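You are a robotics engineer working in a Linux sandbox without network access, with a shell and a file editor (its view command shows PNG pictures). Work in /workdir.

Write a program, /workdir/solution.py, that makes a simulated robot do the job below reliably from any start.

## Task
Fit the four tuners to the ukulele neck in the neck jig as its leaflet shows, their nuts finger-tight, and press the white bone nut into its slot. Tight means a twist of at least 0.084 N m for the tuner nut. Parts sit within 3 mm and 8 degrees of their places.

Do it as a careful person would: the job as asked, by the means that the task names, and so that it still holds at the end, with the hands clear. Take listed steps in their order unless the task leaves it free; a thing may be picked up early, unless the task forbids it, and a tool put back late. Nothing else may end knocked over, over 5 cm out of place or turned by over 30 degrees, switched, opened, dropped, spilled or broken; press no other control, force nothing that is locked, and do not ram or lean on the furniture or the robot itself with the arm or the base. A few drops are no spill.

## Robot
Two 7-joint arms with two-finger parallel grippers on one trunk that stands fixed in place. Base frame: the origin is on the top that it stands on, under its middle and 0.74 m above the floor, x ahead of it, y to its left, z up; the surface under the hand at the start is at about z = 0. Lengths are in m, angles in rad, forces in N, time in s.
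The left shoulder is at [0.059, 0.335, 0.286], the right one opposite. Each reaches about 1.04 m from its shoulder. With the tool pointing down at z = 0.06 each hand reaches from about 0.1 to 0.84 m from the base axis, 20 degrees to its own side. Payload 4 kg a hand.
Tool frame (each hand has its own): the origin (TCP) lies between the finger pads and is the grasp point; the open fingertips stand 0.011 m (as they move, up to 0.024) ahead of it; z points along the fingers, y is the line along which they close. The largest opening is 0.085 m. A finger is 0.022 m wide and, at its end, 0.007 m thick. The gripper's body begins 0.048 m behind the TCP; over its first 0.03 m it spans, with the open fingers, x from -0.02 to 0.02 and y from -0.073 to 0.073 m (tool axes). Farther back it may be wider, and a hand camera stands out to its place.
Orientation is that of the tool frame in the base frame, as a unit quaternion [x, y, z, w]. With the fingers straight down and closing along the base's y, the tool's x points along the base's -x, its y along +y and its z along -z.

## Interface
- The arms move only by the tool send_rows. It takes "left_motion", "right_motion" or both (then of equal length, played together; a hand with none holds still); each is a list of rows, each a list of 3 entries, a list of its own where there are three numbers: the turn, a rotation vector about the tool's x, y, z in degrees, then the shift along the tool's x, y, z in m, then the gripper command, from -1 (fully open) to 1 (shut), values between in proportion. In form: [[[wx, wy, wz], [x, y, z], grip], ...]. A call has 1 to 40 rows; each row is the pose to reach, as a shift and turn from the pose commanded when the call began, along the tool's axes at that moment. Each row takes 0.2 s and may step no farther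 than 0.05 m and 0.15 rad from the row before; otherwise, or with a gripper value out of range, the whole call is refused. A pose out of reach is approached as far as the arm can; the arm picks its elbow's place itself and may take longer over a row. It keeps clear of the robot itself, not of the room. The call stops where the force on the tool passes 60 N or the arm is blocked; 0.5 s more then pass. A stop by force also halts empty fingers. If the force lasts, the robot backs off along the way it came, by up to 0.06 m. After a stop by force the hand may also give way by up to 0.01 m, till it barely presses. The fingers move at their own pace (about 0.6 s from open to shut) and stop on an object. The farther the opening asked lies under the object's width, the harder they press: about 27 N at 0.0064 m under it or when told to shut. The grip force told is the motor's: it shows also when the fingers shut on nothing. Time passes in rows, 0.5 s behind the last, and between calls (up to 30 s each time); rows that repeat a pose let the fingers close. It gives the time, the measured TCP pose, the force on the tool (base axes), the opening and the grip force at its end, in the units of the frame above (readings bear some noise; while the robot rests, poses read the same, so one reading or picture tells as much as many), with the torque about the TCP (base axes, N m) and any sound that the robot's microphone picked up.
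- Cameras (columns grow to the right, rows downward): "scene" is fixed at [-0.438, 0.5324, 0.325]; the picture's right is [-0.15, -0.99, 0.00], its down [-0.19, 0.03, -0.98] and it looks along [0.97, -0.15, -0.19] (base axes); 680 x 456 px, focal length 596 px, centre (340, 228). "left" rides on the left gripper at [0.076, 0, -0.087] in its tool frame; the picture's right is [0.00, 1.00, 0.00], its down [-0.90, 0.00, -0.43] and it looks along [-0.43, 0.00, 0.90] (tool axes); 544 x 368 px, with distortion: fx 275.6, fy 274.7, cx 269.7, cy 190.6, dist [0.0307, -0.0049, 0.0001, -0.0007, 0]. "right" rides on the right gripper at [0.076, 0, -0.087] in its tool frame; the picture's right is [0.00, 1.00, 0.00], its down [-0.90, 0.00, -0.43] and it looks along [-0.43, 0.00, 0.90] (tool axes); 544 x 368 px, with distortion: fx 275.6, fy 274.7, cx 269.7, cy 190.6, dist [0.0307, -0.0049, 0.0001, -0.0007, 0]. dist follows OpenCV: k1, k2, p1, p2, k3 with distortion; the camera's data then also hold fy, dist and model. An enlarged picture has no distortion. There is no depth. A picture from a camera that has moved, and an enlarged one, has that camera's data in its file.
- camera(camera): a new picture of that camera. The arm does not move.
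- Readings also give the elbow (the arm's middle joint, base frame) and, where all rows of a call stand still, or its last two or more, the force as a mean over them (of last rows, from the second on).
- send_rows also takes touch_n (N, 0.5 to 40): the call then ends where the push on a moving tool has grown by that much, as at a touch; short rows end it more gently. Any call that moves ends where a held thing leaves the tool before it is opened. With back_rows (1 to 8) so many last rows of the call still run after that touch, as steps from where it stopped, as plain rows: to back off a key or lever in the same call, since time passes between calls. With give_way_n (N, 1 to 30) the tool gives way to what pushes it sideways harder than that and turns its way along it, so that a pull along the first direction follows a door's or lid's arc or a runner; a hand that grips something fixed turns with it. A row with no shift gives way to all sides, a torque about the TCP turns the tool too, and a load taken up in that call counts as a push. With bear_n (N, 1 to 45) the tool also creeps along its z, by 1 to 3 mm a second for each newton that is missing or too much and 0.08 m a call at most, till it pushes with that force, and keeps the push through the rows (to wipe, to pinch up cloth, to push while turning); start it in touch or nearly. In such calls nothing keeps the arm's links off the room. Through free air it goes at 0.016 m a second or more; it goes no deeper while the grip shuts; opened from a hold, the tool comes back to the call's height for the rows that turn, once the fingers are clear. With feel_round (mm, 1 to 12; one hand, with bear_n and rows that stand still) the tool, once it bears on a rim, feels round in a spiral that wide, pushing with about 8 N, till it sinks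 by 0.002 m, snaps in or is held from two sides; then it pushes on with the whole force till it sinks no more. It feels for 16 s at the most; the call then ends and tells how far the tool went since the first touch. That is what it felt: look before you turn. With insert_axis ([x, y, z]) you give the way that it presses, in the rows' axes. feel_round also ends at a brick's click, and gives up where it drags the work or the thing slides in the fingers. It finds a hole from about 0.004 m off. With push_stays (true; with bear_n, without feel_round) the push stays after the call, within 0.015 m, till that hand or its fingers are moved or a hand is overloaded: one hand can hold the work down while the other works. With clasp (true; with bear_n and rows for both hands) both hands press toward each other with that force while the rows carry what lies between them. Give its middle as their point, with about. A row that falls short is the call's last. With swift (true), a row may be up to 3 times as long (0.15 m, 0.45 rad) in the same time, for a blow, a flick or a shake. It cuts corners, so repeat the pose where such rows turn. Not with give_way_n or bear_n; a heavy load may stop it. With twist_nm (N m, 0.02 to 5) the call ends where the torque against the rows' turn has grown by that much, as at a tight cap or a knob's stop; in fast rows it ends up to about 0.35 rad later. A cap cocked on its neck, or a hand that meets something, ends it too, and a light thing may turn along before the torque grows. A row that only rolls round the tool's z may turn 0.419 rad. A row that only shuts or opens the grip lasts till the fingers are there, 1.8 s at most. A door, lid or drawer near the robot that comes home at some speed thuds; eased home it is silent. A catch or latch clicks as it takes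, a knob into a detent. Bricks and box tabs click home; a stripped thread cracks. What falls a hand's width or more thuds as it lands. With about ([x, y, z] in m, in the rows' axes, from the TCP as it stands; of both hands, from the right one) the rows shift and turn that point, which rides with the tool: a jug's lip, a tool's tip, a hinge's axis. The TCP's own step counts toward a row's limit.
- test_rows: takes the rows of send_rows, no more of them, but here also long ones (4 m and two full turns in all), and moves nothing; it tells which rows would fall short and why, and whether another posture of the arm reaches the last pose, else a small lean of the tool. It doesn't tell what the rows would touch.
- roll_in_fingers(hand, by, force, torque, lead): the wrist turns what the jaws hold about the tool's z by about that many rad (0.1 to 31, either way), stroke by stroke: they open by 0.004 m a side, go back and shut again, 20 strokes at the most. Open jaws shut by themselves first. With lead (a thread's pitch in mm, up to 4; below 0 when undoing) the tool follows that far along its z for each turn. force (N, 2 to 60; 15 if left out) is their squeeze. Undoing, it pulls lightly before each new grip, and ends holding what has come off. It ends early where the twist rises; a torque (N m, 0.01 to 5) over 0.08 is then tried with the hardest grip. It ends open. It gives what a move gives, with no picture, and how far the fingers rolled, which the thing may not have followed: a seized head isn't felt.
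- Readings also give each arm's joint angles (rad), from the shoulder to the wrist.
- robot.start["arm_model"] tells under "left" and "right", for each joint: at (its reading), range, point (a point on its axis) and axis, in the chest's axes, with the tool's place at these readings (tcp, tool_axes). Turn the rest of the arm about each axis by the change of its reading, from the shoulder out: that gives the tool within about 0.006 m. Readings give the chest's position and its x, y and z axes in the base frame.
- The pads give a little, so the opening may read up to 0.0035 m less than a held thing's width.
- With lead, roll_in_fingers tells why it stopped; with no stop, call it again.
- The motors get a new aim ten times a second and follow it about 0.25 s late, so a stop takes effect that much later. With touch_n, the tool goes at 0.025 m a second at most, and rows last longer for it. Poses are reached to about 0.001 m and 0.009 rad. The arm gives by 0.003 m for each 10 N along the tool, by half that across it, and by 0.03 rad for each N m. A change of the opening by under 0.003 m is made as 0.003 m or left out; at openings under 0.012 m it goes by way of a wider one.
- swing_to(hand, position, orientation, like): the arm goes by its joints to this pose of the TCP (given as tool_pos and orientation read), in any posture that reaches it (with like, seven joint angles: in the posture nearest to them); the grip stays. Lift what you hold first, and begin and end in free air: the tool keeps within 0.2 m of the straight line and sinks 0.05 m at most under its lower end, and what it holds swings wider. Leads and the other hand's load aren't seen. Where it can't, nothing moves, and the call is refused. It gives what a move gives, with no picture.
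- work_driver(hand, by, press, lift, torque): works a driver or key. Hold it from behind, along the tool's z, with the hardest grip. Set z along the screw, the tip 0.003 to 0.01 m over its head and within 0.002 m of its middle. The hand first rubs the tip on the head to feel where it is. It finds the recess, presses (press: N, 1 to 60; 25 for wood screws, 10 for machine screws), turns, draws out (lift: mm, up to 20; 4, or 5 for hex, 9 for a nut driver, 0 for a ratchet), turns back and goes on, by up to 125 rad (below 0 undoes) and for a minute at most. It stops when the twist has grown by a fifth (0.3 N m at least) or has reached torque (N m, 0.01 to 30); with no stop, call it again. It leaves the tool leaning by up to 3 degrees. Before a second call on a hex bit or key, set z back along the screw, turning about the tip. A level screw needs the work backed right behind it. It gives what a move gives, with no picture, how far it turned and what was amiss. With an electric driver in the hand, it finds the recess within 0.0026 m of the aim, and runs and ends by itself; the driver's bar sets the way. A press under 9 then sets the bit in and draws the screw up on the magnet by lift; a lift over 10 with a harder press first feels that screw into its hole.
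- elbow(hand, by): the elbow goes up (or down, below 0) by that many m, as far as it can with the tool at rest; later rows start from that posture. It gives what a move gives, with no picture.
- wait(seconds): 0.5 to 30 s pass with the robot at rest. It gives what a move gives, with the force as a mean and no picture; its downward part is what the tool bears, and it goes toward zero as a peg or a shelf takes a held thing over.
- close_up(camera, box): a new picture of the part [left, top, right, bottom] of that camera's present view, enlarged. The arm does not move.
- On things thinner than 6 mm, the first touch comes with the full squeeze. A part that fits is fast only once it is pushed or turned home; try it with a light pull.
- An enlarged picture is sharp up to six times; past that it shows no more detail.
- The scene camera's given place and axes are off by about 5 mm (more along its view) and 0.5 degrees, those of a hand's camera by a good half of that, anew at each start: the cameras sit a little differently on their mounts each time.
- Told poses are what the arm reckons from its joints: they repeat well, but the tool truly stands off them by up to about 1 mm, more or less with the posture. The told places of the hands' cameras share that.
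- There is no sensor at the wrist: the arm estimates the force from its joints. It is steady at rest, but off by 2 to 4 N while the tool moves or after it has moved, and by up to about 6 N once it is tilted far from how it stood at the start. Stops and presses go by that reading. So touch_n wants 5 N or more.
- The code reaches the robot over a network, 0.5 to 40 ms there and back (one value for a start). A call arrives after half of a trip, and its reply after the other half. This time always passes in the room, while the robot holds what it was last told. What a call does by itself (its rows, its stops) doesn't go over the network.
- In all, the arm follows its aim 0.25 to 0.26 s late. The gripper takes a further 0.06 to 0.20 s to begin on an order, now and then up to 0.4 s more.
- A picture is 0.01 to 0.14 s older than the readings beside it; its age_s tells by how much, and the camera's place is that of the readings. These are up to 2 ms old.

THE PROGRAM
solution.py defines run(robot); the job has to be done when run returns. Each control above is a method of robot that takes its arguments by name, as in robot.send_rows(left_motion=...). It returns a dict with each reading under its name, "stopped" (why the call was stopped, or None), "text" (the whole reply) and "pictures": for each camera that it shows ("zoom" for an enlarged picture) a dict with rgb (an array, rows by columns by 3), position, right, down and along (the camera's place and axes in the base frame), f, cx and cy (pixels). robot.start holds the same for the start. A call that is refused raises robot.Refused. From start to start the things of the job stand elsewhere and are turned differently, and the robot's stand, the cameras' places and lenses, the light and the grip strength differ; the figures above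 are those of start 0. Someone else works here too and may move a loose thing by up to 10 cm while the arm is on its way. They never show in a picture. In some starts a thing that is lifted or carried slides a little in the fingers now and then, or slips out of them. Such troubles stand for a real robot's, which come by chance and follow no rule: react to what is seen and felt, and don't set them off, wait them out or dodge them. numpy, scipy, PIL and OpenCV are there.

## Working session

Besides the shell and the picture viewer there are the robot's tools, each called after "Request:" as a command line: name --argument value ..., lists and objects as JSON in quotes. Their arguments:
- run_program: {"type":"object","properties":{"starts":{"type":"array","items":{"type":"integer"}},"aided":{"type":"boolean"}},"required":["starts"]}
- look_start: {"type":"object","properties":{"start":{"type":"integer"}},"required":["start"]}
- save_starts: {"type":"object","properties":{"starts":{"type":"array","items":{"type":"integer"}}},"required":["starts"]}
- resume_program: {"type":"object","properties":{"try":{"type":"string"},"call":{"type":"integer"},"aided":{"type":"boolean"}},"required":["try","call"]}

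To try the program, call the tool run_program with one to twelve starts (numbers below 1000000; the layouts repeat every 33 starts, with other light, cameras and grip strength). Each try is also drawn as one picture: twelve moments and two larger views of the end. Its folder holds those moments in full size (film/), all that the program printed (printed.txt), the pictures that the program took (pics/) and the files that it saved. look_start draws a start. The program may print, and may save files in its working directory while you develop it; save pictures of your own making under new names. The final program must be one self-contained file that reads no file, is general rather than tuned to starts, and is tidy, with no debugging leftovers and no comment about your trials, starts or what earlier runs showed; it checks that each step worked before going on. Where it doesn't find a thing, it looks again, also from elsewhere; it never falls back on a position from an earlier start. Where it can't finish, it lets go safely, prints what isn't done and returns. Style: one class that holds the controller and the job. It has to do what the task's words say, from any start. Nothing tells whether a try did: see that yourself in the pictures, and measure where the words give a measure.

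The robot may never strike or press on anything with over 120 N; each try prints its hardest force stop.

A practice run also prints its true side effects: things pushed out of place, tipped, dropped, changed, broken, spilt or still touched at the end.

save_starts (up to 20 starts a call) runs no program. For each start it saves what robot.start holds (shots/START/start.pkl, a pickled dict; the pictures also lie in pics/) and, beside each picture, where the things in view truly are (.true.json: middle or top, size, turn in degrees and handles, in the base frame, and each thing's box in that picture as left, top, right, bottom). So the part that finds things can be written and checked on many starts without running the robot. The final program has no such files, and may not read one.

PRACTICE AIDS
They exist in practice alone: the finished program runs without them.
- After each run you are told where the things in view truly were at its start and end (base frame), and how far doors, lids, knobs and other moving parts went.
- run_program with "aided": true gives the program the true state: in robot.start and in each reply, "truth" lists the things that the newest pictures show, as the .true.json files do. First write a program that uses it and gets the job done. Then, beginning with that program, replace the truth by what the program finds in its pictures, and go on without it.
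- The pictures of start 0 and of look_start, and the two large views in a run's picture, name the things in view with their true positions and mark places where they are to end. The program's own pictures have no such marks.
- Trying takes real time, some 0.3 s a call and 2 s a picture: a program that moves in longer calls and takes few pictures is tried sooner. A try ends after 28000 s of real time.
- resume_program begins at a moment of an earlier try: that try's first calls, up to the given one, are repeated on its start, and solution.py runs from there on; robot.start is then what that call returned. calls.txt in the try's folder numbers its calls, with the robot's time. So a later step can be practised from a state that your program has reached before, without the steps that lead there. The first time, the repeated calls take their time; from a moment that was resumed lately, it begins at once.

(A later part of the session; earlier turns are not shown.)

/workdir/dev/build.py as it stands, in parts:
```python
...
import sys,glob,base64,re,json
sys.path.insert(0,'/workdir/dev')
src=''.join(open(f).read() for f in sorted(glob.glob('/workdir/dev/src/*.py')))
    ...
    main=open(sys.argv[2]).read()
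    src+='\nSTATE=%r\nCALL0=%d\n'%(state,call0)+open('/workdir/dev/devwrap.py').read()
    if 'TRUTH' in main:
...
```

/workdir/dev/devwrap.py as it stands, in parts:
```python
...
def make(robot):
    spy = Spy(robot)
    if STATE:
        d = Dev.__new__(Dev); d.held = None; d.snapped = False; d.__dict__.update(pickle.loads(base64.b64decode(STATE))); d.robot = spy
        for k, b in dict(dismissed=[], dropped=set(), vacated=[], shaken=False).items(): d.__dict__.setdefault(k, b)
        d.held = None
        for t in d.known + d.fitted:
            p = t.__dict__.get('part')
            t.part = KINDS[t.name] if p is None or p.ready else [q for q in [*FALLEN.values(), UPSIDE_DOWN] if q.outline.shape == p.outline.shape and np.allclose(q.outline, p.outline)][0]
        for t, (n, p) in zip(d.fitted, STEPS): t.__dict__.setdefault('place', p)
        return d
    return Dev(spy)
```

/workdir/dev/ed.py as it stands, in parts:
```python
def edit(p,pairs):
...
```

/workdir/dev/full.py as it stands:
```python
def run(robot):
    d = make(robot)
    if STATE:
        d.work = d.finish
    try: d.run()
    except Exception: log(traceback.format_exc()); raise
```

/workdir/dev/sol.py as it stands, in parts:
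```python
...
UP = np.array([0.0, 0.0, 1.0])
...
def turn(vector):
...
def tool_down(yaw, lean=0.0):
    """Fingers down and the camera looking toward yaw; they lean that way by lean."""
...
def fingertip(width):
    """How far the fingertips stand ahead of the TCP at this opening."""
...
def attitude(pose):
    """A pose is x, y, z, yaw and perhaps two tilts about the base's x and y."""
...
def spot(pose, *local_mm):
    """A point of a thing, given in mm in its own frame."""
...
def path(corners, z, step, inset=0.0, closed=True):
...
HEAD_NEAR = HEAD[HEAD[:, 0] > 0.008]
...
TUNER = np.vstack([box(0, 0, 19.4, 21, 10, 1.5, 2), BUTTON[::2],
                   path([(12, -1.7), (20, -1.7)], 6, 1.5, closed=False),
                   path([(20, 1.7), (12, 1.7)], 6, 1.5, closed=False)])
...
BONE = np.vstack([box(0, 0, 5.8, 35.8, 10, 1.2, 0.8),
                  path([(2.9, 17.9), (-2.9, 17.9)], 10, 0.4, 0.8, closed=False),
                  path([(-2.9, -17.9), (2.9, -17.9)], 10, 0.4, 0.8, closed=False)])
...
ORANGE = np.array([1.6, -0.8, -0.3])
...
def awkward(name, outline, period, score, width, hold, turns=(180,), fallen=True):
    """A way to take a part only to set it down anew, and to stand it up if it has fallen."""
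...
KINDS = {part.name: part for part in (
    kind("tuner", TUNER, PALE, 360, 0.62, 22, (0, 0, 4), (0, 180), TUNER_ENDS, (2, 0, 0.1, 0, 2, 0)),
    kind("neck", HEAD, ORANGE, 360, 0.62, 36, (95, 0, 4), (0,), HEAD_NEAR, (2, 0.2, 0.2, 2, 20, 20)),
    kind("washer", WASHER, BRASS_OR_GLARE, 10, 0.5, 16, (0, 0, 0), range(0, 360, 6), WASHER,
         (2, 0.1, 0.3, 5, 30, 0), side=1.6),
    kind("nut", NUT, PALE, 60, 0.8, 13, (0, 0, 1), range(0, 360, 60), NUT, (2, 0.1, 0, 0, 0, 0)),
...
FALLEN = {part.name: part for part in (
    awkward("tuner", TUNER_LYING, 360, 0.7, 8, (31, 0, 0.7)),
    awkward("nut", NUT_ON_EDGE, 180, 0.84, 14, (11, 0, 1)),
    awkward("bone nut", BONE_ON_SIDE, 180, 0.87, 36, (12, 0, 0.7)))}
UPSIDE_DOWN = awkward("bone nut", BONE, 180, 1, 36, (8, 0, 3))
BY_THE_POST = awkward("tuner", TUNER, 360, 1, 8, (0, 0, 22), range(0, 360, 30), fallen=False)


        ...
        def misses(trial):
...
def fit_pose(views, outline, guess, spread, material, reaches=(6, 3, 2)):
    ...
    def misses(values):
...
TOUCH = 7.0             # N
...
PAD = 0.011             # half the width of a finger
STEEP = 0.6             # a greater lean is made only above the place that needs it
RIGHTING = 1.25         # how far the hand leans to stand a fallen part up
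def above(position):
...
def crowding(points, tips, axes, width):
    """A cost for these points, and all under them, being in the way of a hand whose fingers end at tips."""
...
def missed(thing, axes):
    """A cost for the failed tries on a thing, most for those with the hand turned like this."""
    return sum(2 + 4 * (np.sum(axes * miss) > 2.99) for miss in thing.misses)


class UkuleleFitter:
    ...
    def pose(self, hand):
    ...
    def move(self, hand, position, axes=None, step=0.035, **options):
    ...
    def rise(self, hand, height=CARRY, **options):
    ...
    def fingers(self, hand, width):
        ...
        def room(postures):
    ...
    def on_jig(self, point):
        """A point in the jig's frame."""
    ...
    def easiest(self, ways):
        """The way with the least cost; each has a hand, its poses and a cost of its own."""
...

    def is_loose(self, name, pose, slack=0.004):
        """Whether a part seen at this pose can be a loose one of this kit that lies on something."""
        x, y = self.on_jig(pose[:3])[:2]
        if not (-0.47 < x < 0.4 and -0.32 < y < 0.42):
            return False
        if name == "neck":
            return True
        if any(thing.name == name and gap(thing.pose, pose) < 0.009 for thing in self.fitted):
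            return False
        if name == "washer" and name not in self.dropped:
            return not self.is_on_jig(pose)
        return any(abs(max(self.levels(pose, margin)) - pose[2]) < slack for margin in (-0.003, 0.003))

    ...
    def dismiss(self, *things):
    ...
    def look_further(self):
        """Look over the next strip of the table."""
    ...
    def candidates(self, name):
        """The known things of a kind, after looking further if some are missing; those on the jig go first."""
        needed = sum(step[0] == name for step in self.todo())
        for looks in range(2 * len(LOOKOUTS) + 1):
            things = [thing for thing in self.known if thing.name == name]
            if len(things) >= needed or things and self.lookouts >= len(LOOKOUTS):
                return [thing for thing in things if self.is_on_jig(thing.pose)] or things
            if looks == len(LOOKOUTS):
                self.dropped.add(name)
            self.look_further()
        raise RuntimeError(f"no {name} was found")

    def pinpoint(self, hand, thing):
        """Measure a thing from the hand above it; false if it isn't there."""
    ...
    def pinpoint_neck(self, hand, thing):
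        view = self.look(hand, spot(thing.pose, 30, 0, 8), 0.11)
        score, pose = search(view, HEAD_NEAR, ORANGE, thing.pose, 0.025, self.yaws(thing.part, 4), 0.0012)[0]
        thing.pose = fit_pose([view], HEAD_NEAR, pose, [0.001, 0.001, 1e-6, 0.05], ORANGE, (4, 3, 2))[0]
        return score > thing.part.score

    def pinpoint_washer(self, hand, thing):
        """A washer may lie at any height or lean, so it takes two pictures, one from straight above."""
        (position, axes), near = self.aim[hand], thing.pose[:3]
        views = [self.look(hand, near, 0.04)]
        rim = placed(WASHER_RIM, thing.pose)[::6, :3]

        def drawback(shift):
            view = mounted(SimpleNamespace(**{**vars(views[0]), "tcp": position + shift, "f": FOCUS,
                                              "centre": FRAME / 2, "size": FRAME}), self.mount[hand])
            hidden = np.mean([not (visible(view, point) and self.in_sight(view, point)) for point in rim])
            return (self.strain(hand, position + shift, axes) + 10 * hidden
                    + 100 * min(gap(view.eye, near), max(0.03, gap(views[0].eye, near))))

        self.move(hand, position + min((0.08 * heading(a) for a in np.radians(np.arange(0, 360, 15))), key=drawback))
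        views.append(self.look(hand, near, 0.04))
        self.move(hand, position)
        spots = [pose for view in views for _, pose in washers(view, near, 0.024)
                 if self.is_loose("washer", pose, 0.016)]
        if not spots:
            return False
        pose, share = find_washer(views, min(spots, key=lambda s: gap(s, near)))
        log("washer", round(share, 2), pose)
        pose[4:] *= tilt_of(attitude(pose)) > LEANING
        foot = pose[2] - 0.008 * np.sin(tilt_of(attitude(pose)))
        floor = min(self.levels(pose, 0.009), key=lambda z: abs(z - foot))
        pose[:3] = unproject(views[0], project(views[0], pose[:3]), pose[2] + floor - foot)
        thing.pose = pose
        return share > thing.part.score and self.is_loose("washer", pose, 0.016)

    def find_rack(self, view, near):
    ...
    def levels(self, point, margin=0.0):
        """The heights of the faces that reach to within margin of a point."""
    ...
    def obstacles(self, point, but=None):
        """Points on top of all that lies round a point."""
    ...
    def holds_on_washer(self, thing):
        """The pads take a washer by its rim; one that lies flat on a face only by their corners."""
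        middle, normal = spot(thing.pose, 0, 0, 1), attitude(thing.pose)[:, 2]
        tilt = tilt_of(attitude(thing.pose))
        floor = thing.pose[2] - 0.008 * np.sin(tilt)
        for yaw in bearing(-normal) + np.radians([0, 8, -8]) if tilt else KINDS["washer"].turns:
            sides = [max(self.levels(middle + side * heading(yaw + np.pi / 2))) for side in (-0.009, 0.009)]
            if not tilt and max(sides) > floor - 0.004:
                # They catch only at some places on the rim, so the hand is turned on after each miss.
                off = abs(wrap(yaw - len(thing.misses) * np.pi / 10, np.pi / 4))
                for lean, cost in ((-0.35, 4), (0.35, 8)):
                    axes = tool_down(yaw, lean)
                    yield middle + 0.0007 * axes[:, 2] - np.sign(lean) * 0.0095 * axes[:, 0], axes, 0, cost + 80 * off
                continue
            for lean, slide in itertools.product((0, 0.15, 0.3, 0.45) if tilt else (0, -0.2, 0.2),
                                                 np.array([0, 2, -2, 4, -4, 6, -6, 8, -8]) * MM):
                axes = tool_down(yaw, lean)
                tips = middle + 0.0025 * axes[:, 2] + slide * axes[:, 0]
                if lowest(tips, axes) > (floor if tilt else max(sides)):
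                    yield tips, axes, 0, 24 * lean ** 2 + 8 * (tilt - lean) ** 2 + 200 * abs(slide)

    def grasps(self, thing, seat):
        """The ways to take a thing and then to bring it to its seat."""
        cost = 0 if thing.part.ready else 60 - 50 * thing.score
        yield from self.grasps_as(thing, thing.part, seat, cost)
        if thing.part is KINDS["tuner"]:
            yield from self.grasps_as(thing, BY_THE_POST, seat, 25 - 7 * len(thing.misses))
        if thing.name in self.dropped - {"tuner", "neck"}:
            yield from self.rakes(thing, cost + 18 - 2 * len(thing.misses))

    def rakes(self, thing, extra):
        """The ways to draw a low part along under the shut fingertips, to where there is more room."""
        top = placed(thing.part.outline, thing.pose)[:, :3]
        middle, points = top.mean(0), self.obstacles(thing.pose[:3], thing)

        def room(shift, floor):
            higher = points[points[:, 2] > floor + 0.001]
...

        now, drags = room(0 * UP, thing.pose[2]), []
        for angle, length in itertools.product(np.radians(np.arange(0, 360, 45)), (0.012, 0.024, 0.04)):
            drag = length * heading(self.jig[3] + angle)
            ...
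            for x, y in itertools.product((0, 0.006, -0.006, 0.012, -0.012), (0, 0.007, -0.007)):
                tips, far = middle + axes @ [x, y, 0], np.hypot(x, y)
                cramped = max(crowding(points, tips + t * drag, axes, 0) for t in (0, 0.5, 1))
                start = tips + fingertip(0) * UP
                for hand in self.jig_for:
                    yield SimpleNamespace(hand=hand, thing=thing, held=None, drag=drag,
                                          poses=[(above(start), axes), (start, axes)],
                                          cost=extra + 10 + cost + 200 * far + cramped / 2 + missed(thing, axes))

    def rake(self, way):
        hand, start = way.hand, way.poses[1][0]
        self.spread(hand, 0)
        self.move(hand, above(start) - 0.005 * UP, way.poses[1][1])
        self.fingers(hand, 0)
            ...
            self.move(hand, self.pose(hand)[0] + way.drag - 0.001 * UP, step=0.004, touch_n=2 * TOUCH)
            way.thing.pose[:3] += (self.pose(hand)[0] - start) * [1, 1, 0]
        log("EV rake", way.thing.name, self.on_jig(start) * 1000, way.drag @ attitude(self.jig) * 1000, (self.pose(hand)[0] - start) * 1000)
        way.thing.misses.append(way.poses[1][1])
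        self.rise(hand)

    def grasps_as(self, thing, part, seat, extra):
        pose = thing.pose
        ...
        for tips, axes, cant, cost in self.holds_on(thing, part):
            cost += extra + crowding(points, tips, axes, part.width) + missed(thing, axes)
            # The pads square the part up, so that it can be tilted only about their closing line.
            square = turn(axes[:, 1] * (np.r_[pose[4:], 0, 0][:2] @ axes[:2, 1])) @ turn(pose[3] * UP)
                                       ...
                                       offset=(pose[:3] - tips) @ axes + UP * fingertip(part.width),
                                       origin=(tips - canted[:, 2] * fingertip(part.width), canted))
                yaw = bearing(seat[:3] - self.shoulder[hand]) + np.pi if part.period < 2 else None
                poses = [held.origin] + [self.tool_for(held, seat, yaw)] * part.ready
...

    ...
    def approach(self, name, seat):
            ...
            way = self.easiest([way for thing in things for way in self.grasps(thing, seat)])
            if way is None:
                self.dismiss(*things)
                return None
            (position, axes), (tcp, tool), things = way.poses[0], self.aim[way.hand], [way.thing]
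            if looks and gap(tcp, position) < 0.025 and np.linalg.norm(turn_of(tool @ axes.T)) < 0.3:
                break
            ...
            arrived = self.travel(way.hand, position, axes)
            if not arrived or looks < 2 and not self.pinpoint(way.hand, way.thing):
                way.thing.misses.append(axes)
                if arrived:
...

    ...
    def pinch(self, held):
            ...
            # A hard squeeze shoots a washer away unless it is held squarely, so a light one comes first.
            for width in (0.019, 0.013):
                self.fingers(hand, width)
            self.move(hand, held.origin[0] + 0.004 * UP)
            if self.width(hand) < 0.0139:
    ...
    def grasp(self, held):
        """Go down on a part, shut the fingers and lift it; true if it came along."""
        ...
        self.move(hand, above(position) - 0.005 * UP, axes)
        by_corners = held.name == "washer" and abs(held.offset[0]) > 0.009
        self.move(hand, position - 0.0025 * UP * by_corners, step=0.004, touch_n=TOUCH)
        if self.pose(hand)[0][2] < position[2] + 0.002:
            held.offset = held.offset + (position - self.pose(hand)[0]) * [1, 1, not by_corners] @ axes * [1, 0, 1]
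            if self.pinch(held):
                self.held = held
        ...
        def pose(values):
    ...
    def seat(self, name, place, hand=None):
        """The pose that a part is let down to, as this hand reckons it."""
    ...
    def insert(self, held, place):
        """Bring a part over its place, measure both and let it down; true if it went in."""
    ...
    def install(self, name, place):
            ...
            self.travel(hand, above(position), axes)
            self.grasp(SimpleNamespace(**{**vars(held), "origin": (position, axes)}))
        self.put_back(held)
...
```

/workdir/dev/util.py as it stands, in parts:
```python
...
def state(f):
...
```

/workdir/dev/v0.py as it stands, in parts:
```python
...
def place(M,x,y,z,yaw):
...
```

```bash
cd /workdir/dev; cp -r src /tmp/src_032; cat > /tmp/e1.py <<'EOF'
import sys; sys.path.insert(0,'/workdir/dev')
from ed import edit
edit('a_vision.py',[
('''BY_THE_POST = awkward("tuner", TUNER, 360, 1, 8, (0, 0, 22), range(0, 360, 30), fallen=False)
''','''# For parts that lie so, the holds that serve only to take them out of a narrow place.
ASIDE = [(KINDS["tuner"], awkward("tuner", TUNER, 360, 1, 8, (0, 0, 22), range(0, 360, 30), fallen=False))] + [
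    (form, awkward("bone nut", BONE, 180, 1, width, (x, y, z), (90, 270), fallen=False))
    for form, width, x, z in ((KINDS["bone nut"], 6, 0, 5), (UPSIDE_DOWN, 6, 0, 5), (FALLEN["bone nut"], 10, 5, 0.7))
    for y in (0, 7, -7, 14, -14)]
''')])
edit('b_control.py',[
('''    return sum(2 + 4 * (np.sum(axes * miss) > 2.99) for miss in thing.misses)
''','''    likeness = np.array([np.sum(axes * miss) for miss in thing.misses])
    return np.sum(1 + 2 * (likeness > 2.99) + np.maximum(likeness, 0))
'''),
('''STEEP = 0.6 ''','''WIGGLE = 0.35           # how far the pads are turned to and fro to make them catch a flat washer
BLOCKED = 30            # the crowding at which the fingers can't get by
STEEP = 0.6 '''),
])
edit('c_fetch.py',[
('def is_loose(self, name, pose, slack=0.004)','def is_loose(self, name, pose, slack=0.002)'),
('''                self.dropped.add(name)
            self.look_further()''','''                self.dropped.add(name)
                self.dismissed = []
            self.look_further()'''),
('''        thing.pose = fit_pose([view], HEAD_NEAR, pose, [0.001, 0.001, 1e-6, 0.05], ORANGE, (4, 3, 2))[0]
        return score > thing.part.score
''','''        if score < thing.part.score:
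            return False
        thing.pose = fit_pose([view], HEAD_NEAR, pose, [0.001, 0.001, 1e-6, 0.05], ORANGE, (4, 3, 2))[0]
        return True
'''),
('''        thing.pose = pose
        return share > thing.part.score and self.is_loose("washer", pose, 0.016)
''','''        if share < thing.part.score or not self.is_loose("washer", pose, 0.016):
            return False
        thing.pose = pose
        return True
'''),
('np.sign(lean) * 0.0095 * axes[:, 0], axes, 0, cost + 80 * off','np.sign(lean) * 0.0105 * axes[:, 0], axes, 0, cost + 40 * off'),
('''        if thing.part is KINDS["tuner"]:
            yield from self.grasps_as(thing, BY_THE_POST, seat, 25 - 7 * len(thing.misses))
''','''        for form, part in ASIDE:
            if form is thing.part:
                yield from self.grasps_as(thing, part, seat, cost + 25 - 7 * len(thing.misses))
'''),
('''        middle, points = top.mean(0), self.obstacles(thing.pose[:3], thing)
''','''        crest = top[top[:, 2] > top[:, 2].max() - 0.001]
        middle, points = crest.mean(0), self.obstacles(thing.pose[:3], thing)
'''),
('''        now, drags = room(0 * UP, thing.pose[2]), []
''','''        # A washer that leans gains by any drag, for that lays it flat.
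        now, drags = room(0 * UP, thing.pose[2]) * (len(crest) == len(top)), []
'''),
('''                tips, far = middle + axes @ [x, y, 0], np.hypot(x, y)
                cramped = max(crowding(points, tips + t * drag, axes, 0) for t in (0, 0.5, 1))
                start = tips + fingertip(0) * UP
                for hand in self.jig_for:
                    yield SimpleNamespace(hand=hand, thing=thing, held=None, drag=drag,
                                          poses=[(above(start), axes), (start, axes)],
                                          cost=extra + 10 + cost + 200 * far + cramped / 2 + missed(thing, axes))
''','''                tips = middle + axes @ [x, y, 0]
                covered = np.mean(np.all(np.abs((crest - tips) @ axes) < [PAD, 0.007, 1], 1))
                cramped = max(crowding(points, tips + t * drag, axes, 0) for t in (0, 0.5, 1))
                start = tips + fingertip(0) * UP
                for hand in self.jig_for if covered > 0.1 and cramped < 2 * BLOCKED else ():
                    yield SimpleNamespace(hand=hand, thing=thing, held=None, drag=drag,
                                          poses=[(above(start), axes), (start, axes)],
                                          cost=extra + 14 + cost - 6 * covered + cramped / 2 + missed(thing, axes))
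'''),
('''        hand, start = way.hand, way.poses[1][0]
''','''        hand, start, thing = way.hand, way.poses[1][0], way.thing
'''),
('''            way.thing.pose[:3] += (self.pose(hand)[0] - start) * [1, 1, 0]
''','''            place = thing.pose[:3] + self.pose(hand)[0] - start
            thing.pose = np.r_[place[:2], max(self.levels(place, -0.002)), thing.pose[3]]
'''),
('''        way.thing.misses.append(way.poses[1][1])
        self.rise(hand)''','''        thing.misses.append(way.poses[1][1])
        self.rise(hand)'''),
('''            cost += extra + crowding(points, tips, axes, part.width) + missed(thing, axes)
''','''            cramped = crowding(points, tips, axes, part.width)
            if cramped > BLOCKED:
                continue
            by_corners = part.name == "washer" and abs((tips - pose[:3]) @ axes[:, 0]) > 0.0095
            wiggles = [t for t in turn(np.outer([-WIGGLE, WIGGLE], UP)) if by_corners
                       and crowding(points, pose[:3] + t @ (tips - pose[:3]), t @ axes, part.width) < 8]
            cost += extra + cramped + missed(thing, axes) + 3 * (2 * by_corners - len(wiggles))
'''),
('''                                       origin=(tips - canted[:, 2] * fingertip(part.width), canted))
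''','''                                       origin=(tips - canted[:, 2] * fingertip(part.width), canted),
                                       by_corners=by_corners, wiggles=wiggles)
'''),
('''            if way is None:
                self.dismiss(*things)
                return None
''','''            if way is None:
                self.dismiss(*things * (name in self.dropped))
                self.dropped.add(name)
                return None
'''),
('''            if not arrived or looks < 2 and not self.pinpoint(way.hand, way.thing):
''','''            if not arrived or looks < 2 and not (self.pinpoint(way.hand, way.thing) or looks):
'''),
('''            for width in (0.019, 0.013):
                self.fingers(hand, width)
''','''            for width in (0.019, 0.0135 if held.by_corners else 0.013):
                self.fingers(hand, width)
            position, axes = self.aim[hand]
            for wiggle in held.wiggles:
                self.move(hand, position, wiggle @ axes)
'''),
('''        by_corners = held.name == "washer" and abs(held.offset[0]) > 0.009
        self.move(hand, position - 0.0025 * UP * by_corners, step=0.004, touch_n=TOUCH)
        if self.pose(hand)[0][2] < position[2] + 0.002:
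            held.offset = held.offset + (position - self.pose(hand)[0]) * [1, 1, not by_corners] @ axes * [1, 0, 1]
''','''        self.move(hand, position - 0.0025 * UP * held.by_corners, step=0.004, touch_n=TOUCH)
        if self.pose(hand)[0][2] < position[2] + 0.002:
            off = (position - self.pose(hand)[0]) * [1, 1, not held.by_corners]
            held.offset = held.offset + off @ axes * [1, 0, 1]
'''),
])
edit('d_job.py',[
('''self.grasp(SimpleNamespace(**{**vars(held), "origin": (position, axes)}))''','''self.grasp(SimpleNamespace(**{**vars(held), "origin": (position, axes), "wiggles": []}))'''),
])
EOF
python3 /tmp/e1.py; python3 build.py lib; grep -n "BY_THE_POST" src/* *.py | grep -v "^sol.py" | head; grep -E "RESULT" ../runs/031_start*/log.txt | cut -c1-110 | head -40
```

```text
../runs/031_start36/log.txt:RESULT 15 w20 12 0:- 6:L 12:l 22.5:L 33:- 39:L
../runs/031_start36/log.txt:RESULT 14.5 w20 11.5 0:- 6:- 12:L 22.5:L 33:L 39:L
../runs/031_start36/log.txt:RESULT turn13 0:L 6:- 12:- 22.5:l 33:l 39:L
../runs/031_start36/log.txt:RESULT 14 w20 0:- 6:l 12:L 22.5:L 33:L 39:l
../runs/031_start36/log.txt:RESULT 14 w20 hard 0:^ 6:- 12:L 22.5:L 33:L 39:L
../runs/031_start36/log.txt:RESULT 14 w12 0:- 6:L 12:L 22.5:L 33:L 39:l
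../runs/031_start36/log.txt:RESULT 14 w20 o0 0:- 6:- 12:L 22.5:L 33:L 39:L
../runs/031_start36/log.txt:RESULT 14 w20 o2 0:- 6:- 12:- 22.5:l 33:L 39:l
../runs/031_start36/log.txt:RESULT 14 w20 .5 0:- 6:L 12:L 22.5:L 33:L 39:L
../runs/031_start36/log.txt:RESULT 14 w20 .2 0:- 6:^ 12:L 22.5:L 33:L 39:L
../runs/031_start36/log.txt:RESULT direct14 w20 0:l 6:l 12:L 22.5:l 33:L 39:l
../runs/031_start36/log.txt:RESULT 14 w30 0:l 6:- 12:L 22.5:L 33:L 39:l
../runs/031_start59/log.txt:RESULT 15 w20 12 0:^ 6:- 12:^ 22.5:^ 33:L 39:l
../runs/031_start59/log.txt:RESULT 14.5 w20 11.5 0:- 6:- 12:L 22.5:L 33:L 39:L
../runs/031_start59/log.txt:RESULT turn13 0:L 6:- 12:^ 22.5:L 33:L 39:L
../runs/031_start59/log.txt:RESULT 14 w20 0:l 6:L 12:l 22.5:L 33:l 39:L
../runs/031_start59/log.txt:RESULT 14 w20 hard 0:^ 6:^ 12:L 22.5:L 33:L 39:L
../runs/031_start59/log.txt:RESULT 14 w12 0:l 6:l 12:l 22.5:L 33:l 39:L
../runs/031_start59/log.txt:RESULT 14 w20 o0 0:- 6:l 12:L 22.5:L 33:l 39:L
../runs/031_start59/log.txt:RESULT 14 w20 o2 0:l 6:- 12:l 22.5:L 33:L 39:l
../runs/031_start59/log.txt:RESULT 14 w20 .5 0:l 6:L 12:l 22.5:L 33:l 39:l
../runs/031_start59/log.txt:RESULT 14 w20 .2 0:l 6:l 12:l 22.5:- 33:l 39:l
../runs/031_start59/log.txt:RESULT direct14 w20 0:l 6:L 12:l 22.5:L 33:L 39:l
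../runs/031_start59/log.txt:RESULT 14 w30 0:l 6:l 12:L 22.5:L 33:l 39:l
../runs/031_start63/log.txt:RESULT 15 w20 12 0:- 6:- 12:^ 22.5:l 33:^ 39:L
../runs/031_start63/log.txt:RESULT 14.5 w20 11.5 0:- 6:- 12:L 22.5:L 33:- 39:-
../runs/031_start63/log.txt:RESULT turn13 0:L 6:L 12:^ 22.5:L 33:L 39:-
../runs/031_start63/log.txt:RESULT 14 w20 0:L 6:L 12:L 22.5:L 33:L 39:L
../runs/031_start63/log.txt:RESULT 14 w20 hard 0:- 6:L 12:^ 22.5:L 33:L 39:^
../runs/031_start63/log.txt:RESULT 14 w12 0:- 6:- 12:L 22.5:L 33:l 39:-
../runs/031_start63/log.txt:RESULT 14 w20 o0 0:- 6:L 12:l 22.5:L 33:L 39:L
../runs/031_start63/log.txt:RESULT 14 w20 o2 0:l 6:- 12:l 22.5:l 33:l 39:l
../runs/031_start63/log.txt:RESULT 14 w20 .5 0:- 6:L 12:l 22.5:L 33:L 39:-
../runs/031_start63/log.txt:RESULT 14 w20 .2 0:l 6:- 12:L 22.5:L 33:L 39:L
../runs/031_start63/log.txt:RESULT direct14 w20 0:l 6:l 12:l 22.5:L 33:L 39:l
../runs/031_start63/log.txt:RESULT 14 w30 0:- 6:- 12:- 22.5:L 33:L 39:l
```

```bash
cd /workdir/dev; cat > /tmp/e2.py <<'EOF'
import sys; sys.path.insert(0,'/workdir/dev')
from ed import edit
edit('c_fetch.py',[
('''                self.dismiss(*things * (name in self.dropped))
''','''                if name in self.dropped:
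                    self.dismiss(*things)
'''),
])
edit('/workdir/dev/devwrap.py',[("[*FALLEN.values(), UPSIDE_DOWN]","[*FALLEN.values(), UPSIDE_DOWN]")])
EOF
python3 /tmp/e2.py; cat > /tmp/t1.py <<'EOF'
import sys; sys.path.insert(0,'/workdir/dev')
from util import *
import sol
sol.log=lambda *a:None
def ways(u,name,part,loc,yaw,tilt=None,place=(24,20),misses=0):
    pose=np.r_[spot(u.jig,*loc),u.jig[3]+yaw]
    if tilt is not None: pose=np.r_[pose,(attitude(u.jig)@np.r_[tilt,0])[:2]]
    t=SimpleNamespace(name=name,part=part,pose=pose,score=0.9,misses=[tool_down(0)]*misses); u.known=[k for k in u.known if k.name!=name]+[t]; u.dropped.add(name)
    t0=time.time(); W=list(u.grasps(t,u.seat(name,place))); w=u.easiest(W)
    print(name,loc,len(W),'%.1fs'%(time.time()-t0),w and (round(w.cost,1),'rake' if w.held is None else ('ready' if w.held.part.ready else ('fallen' if w.held.part.fallen else 'aside'),len(w.held.wiggles)),np.round(u.on_jig(w.poses[-1 if w.held is None or not w.held.part.ready else -2][0])*1000),w.held is None and np.round(w.drag@attitude(u.jig)*1000)))
S=sorted(glob.glob('/workdir/runs/028_start59/state*.pkl'))
u=state(S[7]); u.shaken=False
print([f.name for f in u.fitted])
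ways(u,'washer',KINDS['washer'],(-18,66.5,7),0,(-1.1,0))
ways(u,'washer',KINDS['washer'],(-18,-66.5,7),0,(1.1,0))
for loc in [(0,0,36),(9,12,36),(-51,11,36),(46,-49,12),(-65,-36,12),(-47,89,0),(0,-70,0),(0,45,12),(-24,5,36)]: ways(u,'washer',KINDS['washer'],loc,0)
u=state(S[13]); u.shaken=False
print([f.name for f in u.fitted])
for part,loc,yaw in [(UPSIDE_DOWN,(47,-11,36),0.5),(FALLEN['bone nut'],(39,-3,36),0),(FALLEN['bone nut'],(30,-2,36),1.0),(FALLEN['bone nut'],(-5,0,36),0),(KINDS['bone nut'],(0,0,36),0),(KINDS['bone nut'],(0,0,36),1.57),(FALLEN['bone nut'],(0,-75,0),1.57)]: ways(u,'bone nut',part,loc,yaw,place=(73,0))
EOF
python3 /tmp/t1.py
```

```text
['tuner', 'tuner', 'tuner', 'tuner', 'neck', 'washer', 'washer']
washer (-18, 66.5, 7) 632 0.5s (np.float64(18.4), 'rake', array([-18.,  71.,  38.]), array([ 0., 24.,  0.]))
washer (-18, -66.5, 7) 632 0.5s (np.float64(18.4), 'rake', array([-18., -71.,  38.]), array([ -0., -24.,   0.]))
washer (0, 0, 36) 80 0.1s (np.float64(14.3), ('ready', 0), array([-2.,  0., 63.]), False)
washer (9, 12, 36) 476 0.2s (np.float64(4.0), ('ready', 2), array([ 7., 12., 63.]), False)
washer (-51, 11, 36) 628 0.2s (np.float64(4.0), ('ready', 2), array([-53.,  11.,  63.]), False)
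washer (46, -49, 12) 468 0.5s (np.float64(16.5), ('ready', 0), array([ 47., -50.,  39.]), False)
washer (-65, -36, 12) 364 0.5s (np.float64(15.0), ('ready', 1), array([-66., -37.,  39.]), False)
washer (-47, 89, 0) 960 1.0s (np.float64(4.0), ('ready', 2), array([-47.,  91.,  27.]), False)
washer (0, -70, 0) 308 1.0s (np.float64(11.4), ('ready', 0), array([ -0., -72.,  27.]), False)
washer (0, 45, 12) 152 0.4s (np.float64(26.5), 'rake', array([ 0., 51., 38.]), array([ 0., 12.,  0.]))
washer (-24, 5, 36) 288 0.2s (np.float64(4.0), ('ready', 2), array([-24.,   3.,  63.]), False)
['tuner', 'tuner', 'tuner', 'tuner', 'neck', 'washer', 'washer', 'washer', 'washer', 'nut', 'nut', 'nut', 'nut']
bone nut (47, -11, 36) 468 0.2s (np.float64(33.3), ('fallen', 0), array([59., -4., 64.]), False)
bone nut (39, -3, 36) 230 0.2s (np.float64(15.0), ('fallen', 0), array([51., -3., 60.]), False)
bone nut (30, -2, 36) 276 0.3s (np.float64(44.0), 'rake', array([26.,  2., 66.]), array([40.,  0.,  0.]))
bone nut (-5, 0, 36) 210 0.2s (np.float64(29.8), ('fallen', 0), array([ 7.,  0., 60.]), False)
bone nut (0, 0, 36) 504 0.2s (np.float64(1.0), ('ready', 0), array([ 0.,  0., 65.]), False)
bone nut (0, 0, 36) 448 0.2s (np.float64(0.0), ('ready', 0), array([ 0.,  0., 65.]), False)
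bone nut (0, -75, 0) 624 1.0s (np.float64(39.5), 'rake', array([  7., -82.,  30.]), array([ -0., -24.,   0.]))
```

```bash
cd /workdir/dev; python3 - <<'EOF'
from ed import edit
edit('c_fetch.py',[("seat, cost + 25 - 7 * len(thing.misses))","seat, 25 - 7 * len(thing.misses))")])
EOF
python3 build.py dev full.py; python3 -m py_compile ../solution.py
```

```text
(no output)
```

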